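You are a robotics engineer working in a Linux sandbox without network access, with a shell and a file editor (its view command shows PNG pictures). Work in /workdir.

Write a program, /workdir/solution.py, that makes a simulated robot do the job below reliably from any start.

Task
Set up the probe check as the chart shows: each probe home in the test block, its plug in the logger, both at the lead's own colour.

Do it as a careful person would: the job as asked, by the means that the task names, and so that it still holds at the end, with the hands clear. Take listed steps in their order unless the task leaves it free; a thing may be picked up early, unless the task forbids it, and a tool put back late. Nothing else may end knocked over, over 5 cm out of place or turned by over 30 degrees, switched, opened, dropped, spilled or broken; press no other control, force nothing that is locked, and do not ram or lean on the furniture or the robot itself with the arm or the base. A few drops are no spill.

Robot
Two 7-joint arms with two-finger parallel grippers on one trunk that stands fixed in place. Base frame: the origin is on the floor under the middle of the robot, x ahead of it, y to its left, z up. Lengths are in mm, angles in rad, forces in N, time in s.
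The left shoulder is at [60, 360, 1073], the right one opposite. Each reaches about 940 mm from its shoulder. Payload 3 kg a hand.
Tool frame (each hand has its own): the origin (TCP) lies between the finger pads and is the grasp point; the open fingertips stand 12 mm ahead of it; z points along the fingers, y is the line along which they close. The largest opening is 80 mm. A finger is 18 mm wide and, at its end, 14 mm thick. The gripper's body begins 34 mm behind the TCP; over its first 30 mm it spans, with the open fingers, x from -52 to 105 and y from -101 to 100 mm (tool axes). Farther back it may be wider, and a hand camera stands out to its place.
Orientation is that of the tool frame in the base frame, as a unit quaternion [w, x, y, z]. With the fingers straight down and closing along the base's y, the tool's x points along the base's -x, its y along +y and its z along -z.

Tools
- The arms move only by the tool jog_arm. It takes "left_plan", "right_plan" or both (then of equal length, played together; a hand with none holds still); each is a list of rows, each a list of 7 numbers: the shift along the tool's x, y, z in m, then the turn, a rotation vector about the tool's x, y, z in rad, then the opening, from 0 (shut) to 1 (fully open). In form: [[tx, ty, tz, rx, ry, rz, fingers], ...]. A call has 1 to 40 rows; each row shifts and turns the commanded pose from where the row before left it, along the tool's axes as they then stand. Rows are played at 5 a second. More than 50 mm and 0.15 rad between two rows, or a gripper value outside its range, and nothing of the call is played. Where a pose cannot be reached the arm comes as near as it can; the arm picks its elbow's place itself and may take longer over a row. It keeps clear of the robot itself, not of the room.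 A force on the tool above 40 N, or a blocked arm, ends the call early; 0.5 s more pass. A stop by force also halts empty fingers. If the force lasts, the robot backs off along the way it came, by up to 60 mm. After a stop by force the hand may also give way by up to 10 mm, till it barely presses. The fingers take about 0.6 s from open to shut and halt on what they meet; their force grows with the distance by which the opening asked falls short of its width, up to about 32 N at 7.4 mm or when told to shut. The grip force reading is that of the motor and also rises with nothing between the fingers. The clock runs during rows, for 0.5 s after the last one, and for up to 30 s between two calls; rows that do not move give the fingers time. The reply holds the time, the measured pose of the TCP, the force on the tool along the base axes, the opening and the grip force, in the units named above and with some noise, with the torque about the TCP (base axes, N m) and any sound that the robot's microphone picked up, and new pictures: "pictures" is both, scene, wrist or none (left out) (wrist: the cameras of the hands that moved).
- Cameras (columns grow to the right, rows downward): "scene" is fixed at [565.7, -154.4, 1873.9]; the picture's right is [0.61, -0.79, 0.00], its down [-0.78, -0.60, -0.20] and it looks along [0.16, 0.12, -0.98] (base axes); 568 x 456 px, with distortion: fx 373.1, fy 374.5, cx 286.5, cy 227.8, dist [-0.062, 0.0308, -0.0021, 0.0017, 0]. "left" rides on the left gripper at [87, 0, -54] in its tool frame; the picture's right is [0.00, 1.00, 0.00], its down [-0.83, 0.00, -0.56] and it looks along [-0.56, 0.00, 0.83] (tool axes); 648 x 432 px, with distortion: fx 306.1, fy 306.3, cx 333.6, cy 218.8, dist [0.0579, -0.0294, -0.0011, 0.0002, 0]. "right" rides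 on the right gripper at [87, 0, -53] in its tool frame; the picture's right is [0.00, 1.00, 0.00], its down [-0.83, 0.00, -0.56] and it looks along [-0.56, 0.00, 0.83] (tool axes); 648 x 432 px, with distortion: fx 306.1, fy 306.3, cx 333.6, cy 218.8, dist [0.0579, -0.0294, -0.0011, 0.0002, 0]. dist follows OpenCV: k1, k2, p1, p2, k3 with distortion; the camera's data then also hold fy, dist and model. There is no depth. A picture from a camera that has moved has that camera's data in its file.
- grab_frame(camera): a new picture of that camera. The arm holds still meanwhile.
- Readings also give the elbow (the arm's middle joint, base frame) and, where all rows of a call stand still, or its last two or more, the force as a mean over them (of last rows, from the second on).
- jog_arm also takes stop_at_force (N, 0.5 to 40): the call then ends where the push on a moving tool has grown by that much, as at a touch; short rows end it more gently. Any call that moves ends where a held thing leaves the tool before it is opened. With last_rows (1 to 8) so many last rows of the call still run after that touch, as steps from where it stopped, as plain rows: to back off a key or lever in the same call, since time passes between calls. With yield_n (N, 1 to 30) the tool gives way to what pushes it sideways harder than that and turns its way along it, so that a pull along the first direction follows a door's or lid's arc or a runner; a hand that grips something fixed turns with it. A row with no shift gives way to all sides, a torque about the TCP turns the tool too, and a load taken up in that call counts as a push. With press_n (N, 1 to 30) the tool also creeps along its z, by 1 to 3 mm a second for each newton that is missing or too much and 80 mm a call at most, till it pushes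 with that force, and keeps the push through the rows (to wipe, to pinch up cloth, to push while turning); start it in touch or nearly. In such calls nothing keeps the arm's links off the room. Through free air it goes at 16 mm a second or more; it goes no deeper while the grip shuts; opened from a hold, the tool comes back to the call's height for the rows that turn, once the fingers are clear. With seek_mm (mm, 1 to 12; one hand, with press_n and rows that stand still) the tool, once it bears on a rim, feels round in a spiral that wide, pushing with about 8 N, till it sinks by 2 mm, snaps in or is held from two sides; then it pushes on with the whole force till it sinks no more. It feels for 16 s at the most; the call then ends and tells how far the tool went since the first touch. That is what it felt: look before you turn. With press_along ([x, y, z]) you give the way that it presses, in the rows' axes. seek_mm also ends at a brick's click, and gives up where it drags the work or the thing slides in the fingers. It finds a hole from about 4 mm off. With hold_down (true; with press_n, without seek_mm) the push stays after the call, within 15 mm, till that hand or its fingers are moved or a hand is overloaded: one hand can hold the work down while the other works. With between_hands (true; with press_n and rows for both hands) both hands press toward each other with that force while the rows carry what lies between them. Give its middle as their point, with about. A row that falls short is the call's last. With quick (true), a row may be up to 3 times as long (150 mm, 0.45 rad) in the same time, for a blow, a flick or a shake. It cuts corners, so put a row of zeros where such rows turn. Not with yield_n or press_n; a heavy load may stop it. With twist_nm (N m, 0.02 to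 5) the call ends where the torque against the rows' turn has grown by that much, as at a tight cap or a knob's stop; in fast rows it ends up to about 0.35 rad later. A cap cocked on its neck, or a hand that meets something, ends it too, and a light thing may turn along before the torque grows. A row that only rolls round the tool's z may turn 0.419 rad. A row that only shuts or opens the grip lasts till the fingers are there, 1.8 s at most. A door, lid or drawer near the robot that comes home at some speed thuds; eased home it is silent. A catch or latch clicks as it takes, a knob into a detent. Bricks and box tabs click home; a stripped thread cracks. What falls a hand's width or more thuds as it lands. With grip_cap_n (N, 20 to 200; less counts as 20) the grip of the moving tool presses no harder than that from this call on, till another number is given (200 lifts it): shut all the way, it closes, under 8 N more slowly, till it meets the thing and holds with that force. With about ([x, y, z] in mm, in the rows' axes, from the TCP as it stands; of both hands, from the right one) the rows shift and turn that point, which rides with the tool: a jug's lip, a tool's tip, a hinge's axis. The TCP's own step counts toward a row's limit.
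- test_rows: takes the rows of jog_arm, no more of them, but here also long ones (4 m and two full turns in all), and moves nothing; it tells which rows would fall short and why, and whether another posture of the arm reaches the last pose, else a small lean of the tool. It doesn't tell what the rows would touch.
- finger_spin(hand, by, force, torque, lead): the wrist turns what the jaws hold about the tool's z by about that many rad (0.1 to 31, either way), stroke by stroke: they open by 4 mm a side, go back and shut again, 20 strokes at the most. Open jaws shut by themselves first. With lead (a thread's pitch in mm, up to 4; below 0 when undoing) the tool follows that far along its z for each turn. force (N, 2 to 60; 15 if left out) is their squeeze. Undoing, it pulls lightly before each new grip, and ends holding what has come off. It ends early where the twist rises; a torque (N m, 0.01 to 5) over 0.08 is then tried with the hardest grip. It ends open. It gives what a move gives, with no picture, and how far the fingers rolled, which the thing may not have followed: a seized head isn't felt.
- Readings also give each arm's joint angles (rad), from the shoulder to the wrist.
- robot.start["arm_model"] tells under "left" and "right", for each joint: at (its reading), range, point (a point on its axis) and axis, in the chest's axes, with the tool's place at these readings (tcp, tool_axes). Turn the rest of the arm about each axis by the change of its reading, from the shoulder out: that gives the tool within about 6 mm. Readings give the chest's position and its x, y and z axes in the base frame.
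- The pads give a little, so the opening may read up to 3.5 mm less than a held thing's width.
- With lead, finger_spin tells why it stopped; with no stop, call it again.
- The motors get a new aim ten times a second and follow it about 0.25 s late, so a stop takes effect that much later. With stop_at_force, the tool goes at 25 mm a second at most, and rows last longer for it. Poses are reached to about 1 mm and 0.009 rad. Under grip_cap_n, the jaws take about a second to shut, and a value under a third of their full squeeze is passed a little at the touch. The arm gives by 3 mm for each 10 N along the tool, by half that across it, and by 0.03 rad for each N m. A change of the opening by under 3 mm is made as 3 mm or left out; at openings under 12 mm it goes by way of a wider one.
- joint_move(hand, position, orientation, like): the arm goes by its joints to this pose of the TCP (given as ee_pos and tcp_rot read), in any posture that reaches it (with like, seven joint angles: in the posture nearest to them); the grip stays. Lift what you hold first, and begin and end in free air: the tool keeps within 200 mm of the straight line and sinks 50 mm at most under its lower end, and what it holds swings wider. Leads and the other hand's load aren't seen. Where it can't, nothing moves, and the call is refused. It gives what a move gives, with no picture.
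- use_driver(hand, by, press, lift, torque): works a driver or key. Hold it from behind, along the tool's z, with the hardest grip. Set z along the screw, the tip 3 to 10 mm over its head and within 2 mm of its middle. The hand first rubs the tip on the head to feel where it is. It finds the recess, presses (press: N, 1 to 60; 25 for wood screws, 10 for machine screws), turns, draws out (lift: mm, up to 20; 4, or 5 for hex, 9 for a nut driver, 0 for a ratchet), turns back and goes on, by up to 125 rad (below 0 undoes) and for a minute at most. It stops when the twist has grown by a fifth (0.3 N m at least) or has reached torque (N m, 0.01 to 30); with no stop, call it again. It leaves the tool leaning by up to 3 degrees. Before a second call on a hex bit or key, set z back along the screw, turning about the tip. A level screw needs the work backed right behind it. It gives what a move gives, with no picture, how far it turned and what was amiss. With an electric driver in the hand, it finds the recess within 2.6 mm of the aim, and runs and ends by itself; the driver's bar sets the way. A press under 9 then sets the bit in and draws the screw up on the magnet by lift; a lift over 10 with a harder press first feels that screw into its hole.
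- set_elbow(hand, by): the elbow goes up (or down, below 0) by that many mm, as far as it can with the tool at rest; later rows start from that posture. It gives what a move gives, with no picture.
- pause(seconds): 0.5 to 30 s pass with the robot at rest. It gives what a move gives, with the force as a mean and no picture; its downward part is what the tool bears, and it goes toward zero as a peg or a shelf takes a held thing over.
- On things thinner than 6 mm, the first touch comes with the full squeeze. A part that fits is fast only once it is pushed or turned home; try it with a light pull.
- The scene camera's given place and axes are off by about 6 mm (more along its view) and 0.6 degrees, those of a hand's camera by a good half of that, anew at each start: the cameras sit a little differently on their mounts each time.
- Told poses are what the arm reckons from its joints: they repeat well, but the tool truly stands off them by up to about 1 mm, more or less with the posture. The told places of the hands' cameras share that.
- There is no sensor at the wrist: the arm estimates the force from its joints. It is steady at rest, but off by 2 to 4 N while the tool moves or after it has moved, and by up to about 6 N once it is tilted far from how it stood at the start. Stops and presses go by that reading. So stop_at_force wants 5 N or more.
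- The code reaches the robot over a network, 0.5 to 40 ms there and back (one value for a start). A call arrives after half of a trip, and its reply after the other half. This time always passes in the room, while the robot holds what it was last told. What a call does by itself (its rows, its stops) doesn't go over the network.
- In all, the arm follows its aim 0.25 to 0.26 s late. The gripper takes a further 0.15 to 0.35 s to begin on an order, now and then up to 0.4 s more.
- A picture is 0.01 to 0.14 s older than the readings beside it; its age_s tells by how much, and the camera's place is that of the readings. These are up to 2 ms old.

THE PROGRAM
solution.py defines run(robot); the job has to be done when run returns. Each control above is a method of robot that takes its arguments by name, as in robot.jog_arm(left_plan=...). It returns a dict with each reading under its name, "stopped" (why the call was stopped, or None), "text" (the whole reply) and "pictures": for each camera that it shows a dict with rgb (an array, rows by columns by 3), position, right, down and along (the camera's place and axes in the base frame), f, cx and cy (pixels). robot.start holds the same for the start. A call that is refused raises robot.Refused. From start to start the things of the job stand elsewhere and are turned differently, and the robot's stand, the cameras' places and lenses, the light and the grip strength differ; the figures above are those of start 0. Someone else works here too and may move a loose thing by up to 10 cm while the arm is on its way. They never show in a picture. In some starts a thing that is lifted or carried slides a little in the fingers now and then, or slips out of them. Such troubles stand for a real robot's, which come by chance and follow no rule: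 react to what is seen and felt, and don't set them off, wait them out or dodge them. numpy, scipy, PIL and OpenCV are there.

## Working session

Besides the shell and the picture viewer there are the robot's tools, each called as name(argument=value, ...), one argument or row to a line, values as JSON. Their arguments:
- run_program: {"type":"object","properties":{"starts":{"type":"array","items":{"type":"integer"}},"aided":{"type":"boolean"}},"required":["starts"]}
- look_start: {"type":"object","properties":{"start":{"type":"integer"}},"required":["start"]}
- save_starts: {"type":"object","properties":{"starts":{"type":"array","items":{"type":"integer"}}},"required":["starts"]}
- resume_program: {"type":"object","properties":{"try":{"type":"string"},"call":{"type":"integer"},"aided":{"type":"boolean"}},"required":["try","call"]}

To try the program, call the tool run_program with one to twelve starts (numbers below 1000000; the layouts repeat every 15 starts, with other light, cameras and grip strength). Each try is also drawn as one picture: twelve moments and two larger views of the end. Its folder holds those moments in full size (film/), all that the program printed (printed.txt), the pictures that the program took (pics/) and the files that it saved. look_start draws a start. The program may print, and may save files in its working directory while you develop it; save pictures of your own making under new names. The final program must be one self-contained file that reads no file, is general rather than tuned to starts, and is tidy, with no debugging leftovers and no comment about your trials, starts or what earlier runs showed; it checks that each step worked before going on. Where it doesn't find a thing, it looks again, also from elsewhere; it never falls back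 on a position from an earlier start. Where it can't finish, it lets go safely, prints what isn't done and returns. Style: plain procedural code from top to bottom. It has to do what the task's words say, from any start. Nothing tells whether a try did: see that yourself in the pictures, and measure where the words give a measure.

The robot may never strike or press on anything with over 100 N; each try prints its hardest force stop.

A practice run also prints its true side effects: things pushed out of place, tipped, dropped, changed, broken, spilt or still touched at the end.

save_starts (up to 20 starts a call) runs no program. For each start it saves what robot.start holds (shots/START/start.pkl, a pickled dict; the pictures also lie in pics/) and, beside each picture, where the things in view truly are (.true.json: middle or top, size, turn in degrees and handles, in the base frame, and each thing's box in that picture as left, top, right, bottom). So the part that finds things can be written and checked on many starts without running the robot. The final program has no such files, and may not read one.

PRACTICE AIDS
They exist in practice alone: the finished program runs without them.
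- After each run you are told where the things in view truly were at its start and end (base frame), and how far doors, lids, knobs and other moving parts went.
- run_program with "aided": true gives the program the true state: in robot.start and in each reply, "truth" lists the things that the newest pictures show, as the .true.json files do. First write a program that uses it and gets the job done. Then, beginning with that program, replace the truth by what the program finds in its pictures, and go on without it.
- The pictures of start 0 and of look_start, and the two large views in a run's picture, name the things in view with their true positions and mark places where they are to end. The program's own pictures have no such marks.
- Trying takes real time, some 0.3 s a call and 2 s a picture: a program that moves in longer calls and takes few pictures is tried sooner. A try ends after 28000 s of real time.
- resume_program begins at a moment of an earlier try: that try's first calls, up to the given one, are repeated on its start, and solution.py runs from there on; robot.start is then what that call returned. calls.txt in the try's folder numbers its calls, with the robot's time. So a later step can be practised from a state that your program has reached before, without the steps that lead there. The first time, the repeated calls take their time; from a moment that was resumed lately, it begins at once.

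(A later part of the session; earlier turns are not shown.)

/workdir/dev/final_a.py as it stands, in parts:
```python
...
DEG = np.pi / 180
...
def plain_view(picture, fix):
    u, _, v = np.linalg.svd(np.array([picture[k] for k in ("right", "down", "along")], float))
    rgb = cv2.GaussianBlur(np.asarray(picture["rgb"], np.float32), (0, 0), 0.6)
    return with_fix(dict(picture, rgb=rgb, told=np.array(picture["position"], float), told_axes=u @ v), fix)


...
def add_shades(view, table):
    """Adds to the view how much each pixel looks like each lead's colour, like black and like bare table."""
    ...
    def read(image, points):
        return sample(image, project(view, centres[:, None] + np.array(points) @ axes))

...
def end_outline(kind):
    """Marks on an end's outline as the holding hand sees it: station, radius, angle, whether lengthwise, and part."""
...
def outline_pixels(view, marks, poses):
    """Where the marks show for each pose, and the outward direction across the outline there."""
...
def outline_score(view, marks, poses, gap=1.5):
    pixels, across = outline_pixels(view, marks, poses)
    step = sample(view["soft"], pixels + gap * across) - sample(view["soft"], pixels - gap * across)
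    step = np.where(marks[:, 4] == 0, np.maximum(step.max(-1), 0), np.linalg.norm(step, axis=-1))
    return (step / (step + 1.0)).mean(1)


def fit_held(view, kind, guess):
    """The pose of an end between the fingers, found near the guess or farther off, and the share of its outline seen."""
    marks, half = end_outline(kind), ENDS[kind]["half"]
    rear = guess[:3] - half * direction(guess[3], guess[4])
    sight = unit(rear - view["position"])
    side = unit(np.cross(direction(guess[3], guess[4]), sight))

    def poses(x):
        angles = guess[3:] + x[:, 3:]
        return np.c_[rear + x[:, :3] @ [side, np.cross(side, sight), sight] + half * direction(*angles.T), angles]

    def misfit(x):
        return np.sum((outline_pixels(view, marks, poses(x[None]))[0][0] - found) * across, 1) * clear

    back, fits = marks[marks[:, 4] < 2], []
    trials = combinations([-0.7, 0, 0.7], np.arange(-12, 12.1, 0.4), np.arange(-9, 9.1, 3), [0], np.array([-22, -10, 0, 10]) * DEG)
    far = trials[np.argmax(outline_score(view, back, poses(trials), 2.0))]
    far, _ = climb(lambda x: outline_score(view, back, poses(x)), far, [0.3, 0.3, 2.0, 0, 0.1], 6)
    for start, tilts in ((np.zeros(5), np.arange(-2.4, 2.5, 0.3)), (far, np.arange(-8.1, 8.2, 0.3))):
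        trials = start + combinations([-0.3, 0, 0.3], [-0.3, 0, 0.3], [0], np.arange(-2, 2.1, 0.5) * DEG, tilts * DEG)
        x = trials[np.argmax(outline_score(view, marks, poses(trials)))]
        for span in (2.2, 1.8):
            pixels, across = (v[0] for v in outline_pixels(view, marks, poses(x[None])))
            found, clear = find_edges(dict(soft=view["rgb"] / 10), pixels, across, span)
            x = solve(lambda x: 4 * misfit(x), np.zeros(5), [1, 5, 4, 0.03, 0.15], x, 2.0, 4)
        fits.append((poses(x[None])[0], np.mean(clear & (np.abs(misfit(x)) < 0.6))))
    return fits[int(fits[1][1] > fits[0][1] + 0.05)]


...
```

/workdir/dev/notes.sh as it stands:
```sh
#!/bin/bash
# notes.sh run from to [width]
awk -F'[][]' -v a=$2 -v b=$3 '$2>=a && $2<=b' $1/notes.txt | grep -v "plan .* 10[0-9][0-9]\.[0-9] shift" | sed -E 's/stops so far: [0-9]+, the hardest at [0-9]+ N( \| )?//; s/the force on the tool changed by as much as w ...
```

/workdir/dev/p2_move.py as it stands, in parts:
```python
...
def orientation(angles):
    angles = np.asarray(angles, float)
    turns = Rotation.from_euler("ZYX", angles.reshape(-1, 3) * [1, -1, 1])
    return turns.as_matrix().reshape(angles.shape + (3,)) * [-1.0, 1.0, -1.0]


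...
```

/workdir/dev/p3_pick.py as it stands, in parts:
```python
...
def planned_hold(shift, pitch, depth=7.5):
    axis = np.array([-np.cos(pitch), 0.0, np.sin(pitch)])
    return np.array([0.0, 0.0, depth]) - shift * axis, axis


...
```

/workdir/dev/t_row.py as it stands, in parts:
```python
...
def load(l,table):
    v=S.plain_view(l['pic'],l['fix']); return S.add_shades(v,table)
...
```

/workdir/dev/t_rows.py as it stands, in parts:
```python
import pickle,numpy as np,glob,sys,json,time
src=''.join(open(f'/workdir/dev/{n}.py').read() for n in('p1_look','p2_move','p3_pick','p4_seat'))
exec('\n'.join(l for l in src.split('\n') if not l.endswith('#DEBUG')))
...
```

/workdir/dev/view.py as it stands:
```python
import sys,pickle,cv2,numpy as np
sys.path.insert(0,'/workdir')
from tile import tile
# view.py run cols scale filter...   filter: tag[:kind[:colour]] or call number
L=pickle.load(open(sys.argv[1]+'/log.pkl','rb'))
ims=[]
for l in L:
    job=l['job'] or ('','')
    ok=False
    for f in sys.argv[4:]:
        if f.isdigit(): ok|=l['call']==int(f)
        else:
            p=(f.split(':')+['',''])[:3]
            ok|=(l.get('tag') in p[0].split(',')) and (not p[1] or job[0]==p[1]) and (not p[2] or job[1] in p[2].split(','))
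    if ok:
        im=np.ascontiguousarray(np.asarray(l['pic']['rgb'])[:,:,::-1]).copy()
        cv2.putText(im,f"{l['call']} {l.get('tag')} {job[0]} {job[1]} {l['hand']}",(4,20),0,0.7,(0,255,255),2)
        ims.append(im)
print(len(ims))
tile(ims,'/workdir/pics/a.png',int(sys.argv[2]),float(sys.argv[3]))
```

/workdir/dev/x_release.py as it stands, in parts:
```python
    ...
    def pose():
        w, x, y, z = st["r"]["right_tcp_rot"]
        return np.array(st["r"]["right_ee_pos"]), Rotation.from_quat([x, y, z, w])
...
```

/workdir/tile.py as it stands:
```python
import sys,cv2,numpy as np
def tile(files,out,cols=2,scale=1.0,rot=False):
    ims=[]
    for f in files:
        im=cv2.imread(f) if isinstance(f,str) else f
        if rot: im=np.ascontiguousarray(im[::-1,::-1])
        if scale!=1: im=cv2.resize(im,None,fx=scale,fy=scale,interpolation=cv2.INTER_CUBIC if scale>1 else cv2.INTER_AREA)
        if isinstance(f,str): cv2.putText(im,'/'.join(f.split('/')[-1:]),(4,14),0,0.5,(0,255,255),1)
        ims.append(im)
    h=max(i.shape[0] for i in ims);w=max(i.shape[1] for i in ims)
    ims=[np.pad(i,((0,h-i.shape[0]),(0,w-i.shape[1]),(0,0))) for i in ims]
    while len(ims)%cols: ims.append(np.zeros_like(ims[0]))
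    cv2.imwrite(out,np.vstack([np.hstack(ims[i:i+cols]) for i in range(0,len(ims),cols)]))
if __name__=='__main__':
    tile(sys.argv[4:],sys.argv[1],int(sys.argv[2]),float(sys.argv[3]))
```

View /workdir/pics/b.png

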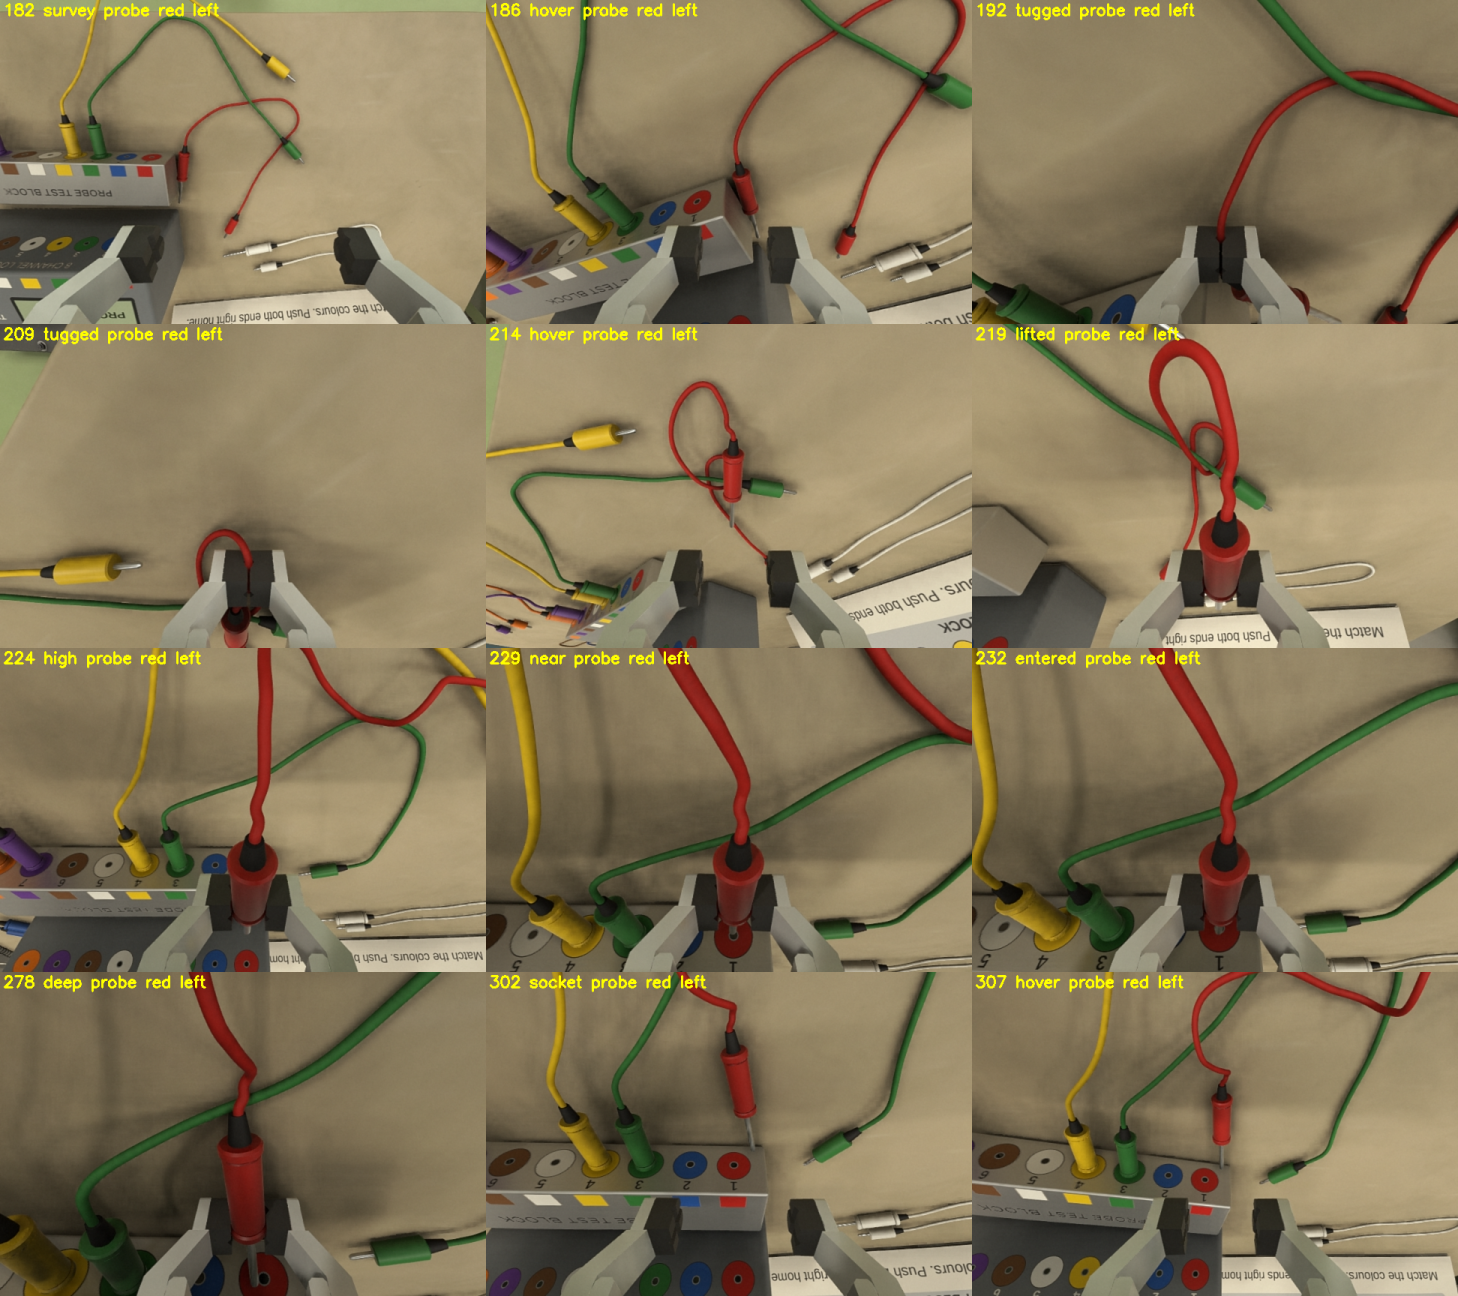

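View /workdir/pics/a.png

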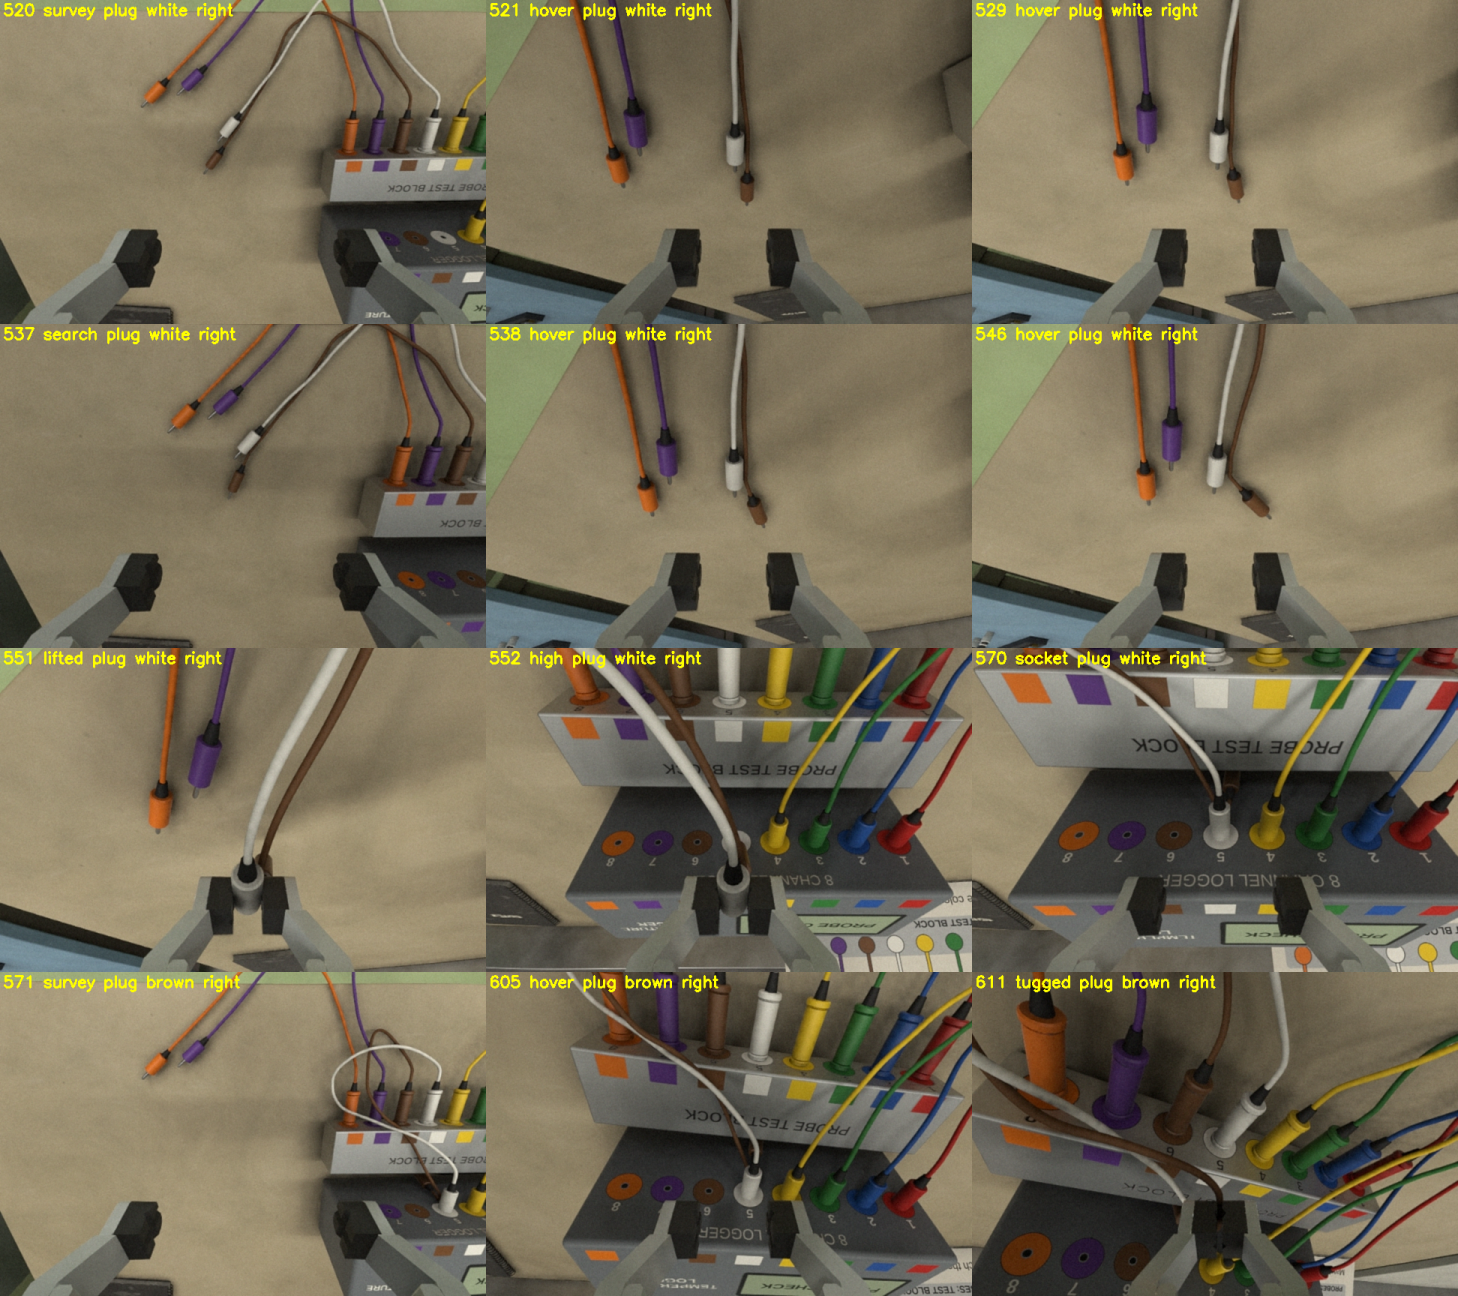

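```bash
cd /workdir; grep -h "\] hold" runs/026*/notes.txt runs/029*/notes.txt runs/031*/notes.txt | awk '{print $NF}' | python -c "
import sys,numpy as np
a=np.array([float(l) for l in sys.stdin]); print(len(a)); print(np.histogram(a,np.arange(0,1.05,0.05)))"; for r in runs/02[69]*/ runs/031*/; do grep -H "\] hold" $r/notes.txt | awk '$NF<0.62' | cut -c1-150 | sed 's/  */ /g'; done; ls dev
```

```text
2120
(array([  0,   0,   0,   1,   3,   3,   7,   5,   3,   4,   3,   6,   7,
        34,  74, 187, 553, 472, 455, 303]), array([0.  , 0.05, 0.1 , 0.15, 0.2 , 0.25, 0.3 , 0.35, 0.4 , 0.45, 0.5 ,
       0.55, 0.6 , 0.65, 0.7 , 0.75, 0.8 , 0.85, 0.9 , 0.95, 1.  ]))
runs/026_start90//notes.txt:[974] hold [-9.65 -1.41 23.99] yaw -1.59 pitch 16.09 share 0.37
runs/029_start78//notes.txt:[75] hold [-3.63 1.73 3.54] yaw 0.93 pitch 11.02 share 0.35
runs/029_start78//notes.txt:[492] hold [ 1.03 -0.47 0.87] yaw 0.67 pitch 7.34 share 0.26
runs/029_start80//notes.txt:[527] hold [-3.16 0.15 9.4 ] yaw 0.18 pitch 11.93 share 0.61
runs/029_start80//notes.txt:[581] hold [ 0.92 -1.2 2.02] yaw -0.96 pitch 5.67 share 0.24
runs/029_start81//notes.txt:[228] hold [15.42 -0.7 10.07] yaw 0.19 pitch 41.14 share 0.37
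runs/029_start81//notes.txt:[591] hold [ 8.66 1.29 24.03] yaw 2.13 pitch 41.42 share 0.46
runs/029_start84//notes.txt:[122] hold [ 3.19 0.65 12.73] yaw 0.29 pitch 40.1 share 0.28
runs/029_start84//notes.txt:[544] hold [-0.83 -1.8 2.66] yaw -2.99 pitch 3.02 share 0.22
runs/029_start87//notes.txt:[107] hold [-5.09 -1.36 9.22] yaw -2.47 pitch 2.56 share 0.32
runs/029_start87//notes.txt:[311] hold [-1.13 -0.89 7.71] yaw -1.97 pitch 8.53 share 0.38
runs/029_start87//notes.txt:[546] hold [-0.57 -1.8 1.44] yaw -1.08 pitch 7.84 share 0.2
runs/029_start90//notes.txt:[122] hold [-2.16 -0.65 0.85] yaw -0.2 pitch 11.05 share 0.34
runs/029_start90//notes.txt:[136] hold [-4.64 -0.17 8.58] yaw 0.44 pitch 30.73 share 0.58
runs/029_start90//notes.txt:[137] hold [-4.74 0.53 7.83] yaw 1.34 pitch 29.71 share 0.6
runs/029_start90//notes.txt:[143] hold [-2.6 -0.9 12.94] yaw -2.03 pitch 33.12 share 0.58
runs/029_start90//notes.txt:[153] hold [-2.94 -0.72 13.34] yaw -1.66 pitch 33.28 share 0.57
runs/029_start90//notes.txt:[162] hold [-2.81 -0.99 13.59] yaw -1.73 pitch 33.46 share 0.6
runs/029_start90//notes.txt:[167] hold [-3.02 -1.16 13.04] yaw -1.61 pitch 33.02 share 0.55
runs/029_start90//notes.txt:[168] hold [-2.77 -0.77 13.33] yaw -1.48 pitch 33.0 share 0.54
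runs/029_start90//notes.txt:[171] hold [-2.76 -1.22 13.37] yaw -1.32 pitch 32.92 share 0.48
runs/029_start90//notes.txt:[619] hold [0.71 0.83 1.71] yaw 0.18 pitch 7.47 share 0.17
runs/031_start102//notes.txt:[556] hold [-3.79 1.18 11.44] yaw 1.37 pitch 11.45 share 0.61
runs/031_start87//notes.txt:[219] hold [5.2 0.55 5.64] yaw 1.11 pitch 11.15 share 0.42
runs/031_start87//notes.txt:[224] hold [2.46 0.06 7.49] yaw -0.05 pitch 9.58 share 0.34
runs/031_start87//notes.txt:[228] hold [ 4.52 -0.05 5.02] yaw -0.22 pitch 9.46 share 0.31
runs/031_start87//notes.txt:[229] hold [2.93 0.1 6.44] yaw -0.14 pitch 7.58 share 0.32
runs/031_start87//notes.txt:[232] hold [ 3.95 -0.14 6.13] yaw -0.37 pitch 10.0 share 0.28
runs/031_start87//notes.txt:[278] hold [5.51 0.2 5.95] yaw 1.95 pitch 10.22 share 0.35
runs/031_start87//notes.txt:[280] hold [17.14 -0.29 5.74] yaw 2.88 pitch -1.82 share 0.46
runs/031_start87//notes.txt:[281] hold [5.76 0.35 5.47] yaw 1.64 pitch 11.11 share 0.4
runs/031_start87//notes.txt:[282] hold [22.41 -1.1 5.38] yaw 1.82 pitch 11.33 share 0.42
runs/031_start87//notes.txt:[283] hold [5.74 0.35 5.43] yaw 1.44 pitch 10.54 share 0.38
runs/031_start87//notes.txt:[286] hold [5.77 1.11 6.01] yaw 2.1 pitch 11.2 share 0.37
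runs/031_start87//notes.txt:[297] hold [ 8.59 -0.23 5.37] yaw -1.05 pitch 38.81 share 0.45
runs/031_start90//notes.txt:[370] hold [-2.53 -0.55 2.85] yaw -1.82 pitch 29.92 share 0.51
runs/031_start90//notes.txt:[371] hold [-1.4 -0.53 5.48] yaw -1.49 pitch 38.15 share 0.51
arm.py
arm2.py
arm3.py
collect.py
crop.py
data.pkl
debug.py
e20.py
e21.py
ed.py
exp1.py
exp2.py
final_a.py
gt.pkl
h1.py
h2.py
h3.py
m1.py
notes.sh
old
old2
old3
old4
old5
old6
old7
old8
old9
p1_look.py
p2_move.py
p3_pick.py
p4_seat.py
prof.py
pushes.py
s.sh
sum.py
t1.py
t2.py
t3.py
t4.py
t5.py
t6.py
t7.py
t8.py
t9.py
t_across.py
t_crowd.py
t_crowd2.py
t_crowd3.py
t_crowd4.py
t_ends.py
t_grasp.py
t_hang.py
t_hold.py
t_layouts.py
t_lift.py
t_moved.py
t_order.py
t_peak.py
t_plan.py
t_reloc.py
t_retake.py
t_row.py
t_row2.py
t_row3.py
t_rows.py
t_slide.py
t_snag.py
t_snag2.py
t_sock.py
t_spot2.py
t_spots.py
t_tops.py
units.py
v1.py
v2.py
v3.py
view.py
x1.py
x2.py
x_release.py
```

```bash
cd /workdir; cat > dev/t_hold2.py <<'E'
import pickle,numpy as np,glob,sys,json,time
src=''.join(open(f'/workdir/dev/{n}.py').read() for n in('p1_look','p2_move','p3_pick','p4_seat'))
src='\n'.join(l for l in src.split('\n') if not l.endswith('#DEBUG'))
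np.set_printoptions(precision=2,suppress=True,linewidth=200)
for name,s in (('now',src),('wide',src.replace("np.arange(-9, 9.1, 3), [0], np.array([-22","np.arange(-18, 9.1, 3), [0], np.array([-22"))):
  exec(s)
  for run,calls in (('031_start87',(219,224,228,229,232,278,281)),('031_start90',(370,371))):
    L=pickle.load(open('runs/'+run+'/log.pkl','rb'))
    for l in [l for l in L if l['call'] in calls]:
        v=add_shades(plain_view(l['pic'],l['fix']),l['table'])
        p,a=l['pose']; R=orientation(a)
        held=planned_hold(5.0 if '87' in run else 1.0,12*DEG)
        c,al=p+R@held[0],R@held[1]
        guess=np.r_[c,np.arctan2(al[1],al[0]),np.arcsin(al[2])]
        t=time.time();pose,share=fit_held(v,'probe',guess)
        tr=[t_['centre'] for t_ in l['truth'] if t_['name']==l['job'][1]+' probe']
        print(name,run,l['call'],(pose[:3]-p)@R,pose[3:]/DEG,round(share,2),'true',(np.array(tr[0])-p)@R if tr else None,round(time.time()-t,2))
E
python dev/t_hold2.py; python dev/view.py runs/031_start90 3 0.75 345 346 351 354 362 363 368 369 370 371 374 376; dev/notes.sh runs/031_start90 340 385 170 | grep -v " plan \| row "
```

```text
now 031_start87 219 [5.11 0.53 5.7 ] [-4.51  0.71] 0.42 true [ 3.92 -0.39 -0.72] 0.65
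now 031_start87 224 [2.98 0.12 7.18] [-1.14  2.14] 0.35 true [ 2.65 -0.35 -0.96] 0.43
now 031_start87 228 [7.04 0.34 3.01] [-1.67  1.65] 0.4 true [ 3.26 -0.46 -0.99] 0.44
now 031_start87 229 [3.3  0.16 6.14] [-1.13  4.14] 0.34 true [ 3.52 -0.27 -0.74] 0.44
now 031_start87 232 [11.18  0.64 13.47] [ -2.94 -28.34] 0.35 true [ 3.05  0.14 -1.05] 0.43
now 031_start87 278 [21.71 -1.94  6.32] [-1.68 -2.89] 0.42 true [ 7.62  0.05 -1.16] 0.42
now 031_start87 281 [5.94 0.38 5.28] [0.72 0.89] 0.4 true [ 7.74 -0.82 -1.04] 0.45
now 031_start90 370 [-1.7   0.13  8.96] [31.74  1.25] 0.38 true [-8.05 -0.84 19.52] 0.4
now 031_start90 371 [-1.44 -0.56  5.51] [ -0.76 -26.11] 0.51 true [-8.05 -0.76 19.21] 0.43
wide 031_start87 219 [5.11 0.53 5.7 ] [-4.51  0.71] 0.42 true [ 3.92 -0.39 -0.72] 0.45
wide 031_start87 224 [2.98 0.12 7.18] [-1.14  2.14] 0.35 true [ 2.65 -0.35 -0.96] 0.45
wide 031_start87 228 [7.04 0.34 3.01] [-1.67  1.65] 0.4 true [ 3.26 -0.46 -0.99] 0.45
wide 031_start87 229 [3.3  0.16 6.14] [-1.13  4.14] 0.34 true [ 3.52 -0.27 -0.74] 0.45
wide 031_start87 232 [11.18  0.64 13.47] [ -2.94 -28.34] 0.35 true [ 3.05  0.14 -1.05] 0.46
wide 031_start87 278 [5.6  0.23 5.88] [ 0.09 -2.31] 0.35 true [ 7.62  0.05 -1.16] 0.47
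wide 031_start87 281 [5.94 0.38 5.28] [0.72 0.89] 0.4 true [ 7.74 -0.82 -1.04] 0.45
wide 031_start90 370 [-1.7   0.13  8.96] [31.74  1.25] 0.38 true [-8.05 -0.84 19.52] 0.45
wide 031_start90 371 [-1.44 -0.56  5.51] [ -0.76 -26.11] 0.51 true [-8.05 -0.76 19.21] 0.45
4
[340] r 826.9 [758.9 -270.8 939.8] [0.2 -9.9 0.1] err F [-0.1, 0.0, -0.7] o 79.7 
[341] r 833.6 [834.4 -316.2 838.6] [74.4 12. -0.3] err [0.5 -0.1 0.8] F [-1.1, 1.9, -1.1] o 30.4 
[341] hover [839.59 -297.07 747.3 1.31 0.]
[341] crowd 0.0 []
[342] r 837.0 [836.2 -310. 812.9] [75.3 12.1 0.4] err [-0.1 -0.3 -0.4] F [1.2, 0.5, -1.7] o 24.2 
[343] r 838.3 [838. -301.8 776.3] [75.3 11.7 -0.] err [-0.3 0.2 0.2] F [2.2, 0.4, -2.0] o 24.2 
[344] r 840.0 [840. -297.9 754.9] [75.4 12.1 -0.3] err [0.6 -0.3 0.3] F [1.6, 1.3, -1.4] o 24.2 
[345] r 841.8 [840. -297.9 754.9] [75.4 12.1 -0.3] err F [1.5, 1.3, -1.5] o 12.5 
[346] r 843.9 [839.4 -301.7 814.3] [75.4 12.1 -0.3] err [0.6 0.2 -0.2] F [2.5, 1.3, -2.3] o 12.5 
[346] hold [1.31 -0.12 8.37] yaw 0.04 pitch 12.1 share 0.86
[346] spot [636. 232. 743.] 3.0
[347] r 850.5 [835.5 -192.1 1240.3] [12. 45. 0.4] err [2.2 -1.4 0.3] F [2.1, 0.0, -1.1] o 12.5 
[348] r 858.0 [672.3 296.8 1239.7] [46.6 52.9 0.3] err [0. 0.6 -0.3] F [2.4, 0.5, 0.3] o 12.5 
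[349] r 861.8 [600.3 247.3 1069.5] [49. 47.7 -0.3] err [0.6 -0.1 -0.5] F [1.4, 0.8, -0.6] o 12.5 
[350] r 864.9 [560.8 66.4 889.5] [-0.3 11.9 0.3] err [-0.4 -0. -0.5] F [0.3, 1.5, -0.2] o 12.5 
[351] r 866.5 [532.8 64. 892.5] [-0.1 0.3 -0.2] err [0.8 0. -0.5] F [0.2, 0.7, -2.1] o 12.5 
[351] rest 7.1 [578. 74. 747.3 0.02 0.]
[352] r 871.1 [576. 75.1 785.6] [1.2 11.9 0.2] err [-1.5 1. 0.1] F [1.5, -0.5, -0.1] o 12.5 
[353] r 873.3 [577.7 73.7 755.5] [1.2 11.8 0.2] err [0.2 -0.4 0.] F [1.1, 1.5, -0.6] o 12.5 
[354] r 874.8 [577.6 73.8 755.6] [1.3 12.2 -0.3] err F [1.5, 0.9, -0.4] o 22.6 
[355] r 876.1 [567.3 74. 804.3] [1.3 12.2 -0.3] err [0.2 0.2 -0.2] F [2.6, -0.5, -2.6] o 22.6 
[356] r 881.9 [389.5 -450.8 1028.4] [0.1 0.1 0.3] err [-0.5 -0.8 -1.6] F [0.2, 2.9, -2.7] o 22.6 
[357] l 886.4 [559.5 74.8 837.9] [1.1 11.9 0.3] err [-0.3 1.2 0.1] F [0.1, -0.4, -0.3] o 30.4 
[357] hover [575.34 72.45 747.3 0.54 0.]
[357] crowd 55.0 []
[357] ! aside 55.0 [18. -1. 0.] 19.0 [13.04 7.95]
[358] l 890.0 [576.2 72.9 816.8] [31.2 0.2 -0.3] err [0. -0.1 0.2] F [2.8, 0.4, -0.3] o 24.4 
[359] l 891.3 [576. 73.2 778.4] [30.5 -0. -0.1] err [-0.2 0.2 -0.2] F [2.7, 1.6, 0.2] o 24.4 
[360] l 893.0 [576.6 72.6 756.4] [30.5 -0. -0.1] err [0.4 -0.4 -0.2] F [0.9, 1.7, 1.4] o 24.4 
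[361] l 894.8 [576.7 72.6 756.4] [30.5 -0. -0.1] err F [1.0, 1.4, 1.7] o 12.4 
[362] l 897.1 [594.8 71.7 757.2] [31. -0. 0.4] err [0.6 -0.3 -0.4] F [0.2, 1.8, 0.2] o 12.4 
[363] l 898.6 [594.7 71.7 757.3] [31. -0. 0.4] err F [0.3, 1.7, 0.5] o 22.3 
[364] l 900.0 [593.9 71.8 807.9] [31. -0. 0.3] err [-1. 0.4 0.6] F [0.7, 0.8, 0.9] o 22.4 
[365] l 905.0 [577.8 61.9 837.6] [30.8 11.8 -0.] err [0.1 -0.3 -0.2] F [-1.3, 1.0, 1.3] o 30.4 
[365] hover [593.52 71.82 747.3 0.55 0.]
[366] l 908.2 [582.3 64.8 813.3] [31.7 12.1 -0.1] err [-0.1 -0.2 0.] F [0.4, 0.8, 1.2] o 19.4 
[367] l 909.5 [589.6 70.1 776.1] [31.6 12.1 0.2] err [0.4 1. -0.] F [2.1, -0.5, 0.4] o 19.4 
[368] l 911.3 [592.6 70.8 754.8] [31.6 12.1 0.2] err [-0.4 -0.7 0.2] F [1.5, 0.0, 3.0] o 19.4 
[369] l 913.0 [592.6 70.8 754.7] [31.6 12.1 0.2] err F [1.5, 0.1, 3.1] o 12.6 
[370] l 915.2 [589.4 69.4 814.4] [31.6 12.1 0.2] err [0.3 0.8 0.1] F [-0.8, 1.0, 2.0] o 12.6 
[370] hold [-2.53 -0.55 2.85] yaw -1.82 pitch 29.92 share 0.51
[371] l 919.2 [571.1 64.6 834.1] [1.2 12.1 -0.2] err [0.3 -0.4 -0.3] F [1.0, 1.4, -0.5] o 12.6 
[371] hold [-1.4 -0.53 5.48] yaw -1.49 pitch 38.15 share 0.51
[371] steady [692.68 -69.68 803.68] 142 0 28 137.7180299606531
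[372] r 923.8 [692.5 -76. 813.] [0.9 -0.1 32.5] err [-0.3 -0.3 -0.7] F [2.1, 0.5, -0.7] o 0.0 
[374] r 927.5 [692.9 -69.3 803.3] [1.3 0.5 32.6] err F [0.6, 1.6, 26.2] o 0.0 
[375] l 930.5 [585.2 64.5 771.2] [1.2 12.4 -0.4] err [-0.2 -0.4 1.5] F [0.3, -0.8, 2.2] H[0.9, 1.7, 26.0] o 12.7 
[375] hold [0.3 -0.38 6.75] yaw -0.74 pitch 31.54 share 0.65
[375] offset [-18.79 -1.82 -17.83] 19.1
[376] r 933.1 [689.8 -117.8 883.8] [1.2 0.4 32.5] err [-3.5 0. -15.3] F [2.5, 0.5, -1.1] o 0.0 
[377] r 936.2 [391.4 -450.5 1031.] [-0.1 -0.1 -0.] err [1.4 -0.5 1.] F [0.6, 0.3, -2.1] o 0.0 
[378] l 939.0 [541. 62.7 892.3] [0. -0.3 0.1] err [1. -1.3 -0.7] F [0.4, -0.1, -1.0] o 12.7 
[378] rest 42.5 [578. 74. 747.3 0.02 0.]
[379] l 943.5 [575.8 75.2 785.8] [0.9 24.1 0.2] err [0.3 0.9 0.3] F [1.0, -0.8, 0.2] o 12.7 
[380] l 945.7 [575.5 74. 757.7] [0.9 24.5 0.2] err [-0. -0.3 2.2] F [-0.2, 0.7, 4.9] o 12.7 
[381] l 947.2 [575. 75.2 755.6] [1. 24.1 -0.1] err F [0.9, 1.8, 1.7] o 22.6 
[382] l 948.5 [555.4 74.7 801.1] [1.1 24.1 -0.1] err [0.8 -0.2 -0.1] F [2.5, -1.3, -1.5] o 22.7 
[383] l 955.5 [559.2 73.3 837.9] [1. 11.8 0.1] err [-0.6 -0.4 0.1] F [1.5, -0.6, -1.5] o 29.8 
[383] hover [578.33 72.01 747.3 0.17 0.]
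[383] crowd 10.0 []
[384] l 959.9 [566. 70.1 813.] [9.9 12.1 0.3] err [0.5 0.3 -0.3] F [1.7, -0.5, 0.7] o 24.7 
[385] l 961.2 [573.1 70.8 776.5] [10. 11.8 -0.3] err [-0.2 -0.3 0.4] F [1.3, -0.3, 1.3] o 24.7 
```

```bash
cd /workdir; cat > dev/t_hold3.py <<'E'
import pickle,numpy as np,glob,sys,json,time
src=''.join(open(f'/workdir/dev/{n}.py').read() for n in('p1_look','p2_move','p3_pick','p4_seat'))
src='\n'.join(l for l in src.split('\n') if not l.endswith('#DEBUG'))
np.set_printoptions(precision=2,suppress=True,linewidth=200)
exec(src)
sys.path.insert(0,'/workdir')
from tile import tile
L=pickle.load(open('runs/031_start87/log.pkl','rb'))
ims=[]
for l in [l for l in L if l['call'] in (219,224,229)]:
    v=add_shades(plain_view(l['pic'],l['fix']),l['table'])
    p,a=l['pose']; R=orientation(a)
    tr=np.array([t_['centre'] for t_ in l['truth'] if t_['name']==l['job'][1]+' probe'][0])
    marks=end_outline('probe'); back=marks[marks[:,4]<2]
    for off in (0,):
        al=R@planned_hold(5.0,12*DEG)[1]
        guess=np.r_[tr-off*al,np.arctan2(al[1],al[0]),np.arcsin(al[2])]
        pose,share=fit_held(v,'probe',guess)
        print(l['call'],(pose[:3]-p)@R,pose[3:]/DEG,share,outline_score(v,back,pose[None],2.0))
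    held=planned_hold(5.0,12*DEG); g2=np.r_[p+R@held[0],guess[3:]]
    p2,s2=fit_held(v,'probe',g2); print('   planned',(p2[:3]-p)@R,s2,outline_score(v,back,p2[None],2.0))
    im=cv2.resize(np.ascontiguousarray(l['pic']['rgb'][...,::-1]),None,fx=4,fy=4,interpolation=cv2.INTER_CUBIC)
    for q,c in ((pose,(0,255,0)),(p2,(255,255,0))):
        for x,y in outline_pixels(v,marks,q[None])[0][0]: cv2.circle(im,(int(4*x+1.5),int(4*y+1.5)),2,c,-1)
    ims.append(im[4*220:4*410,4*270:4*410])
tile(ims,'/workdir/pics/a.png',3,0.85)
E
python dev/t_hold3.py
```

```text
219 [18.65 -1.69  9.11] [ -7.26 -28.34] 0.35384615384615387 [0.55]
   planned [5.11 0.53 5.7 ] 0.4153846153846154 [0.49]
224 [6.24 1.24 4.05] [-2.17 -1.35] 0.5230769230769231 [0.49]
   planned [2.98 0.12 7.18] 0.35384615384615387 [0.45]
229 [ 5.06 -0.51 -1.05] [-0.42 -2.99] 0.2153846153846154 [0.28]
   planned [3.3  0.16 6.14] 0.3384615384615385 [0.46]
```

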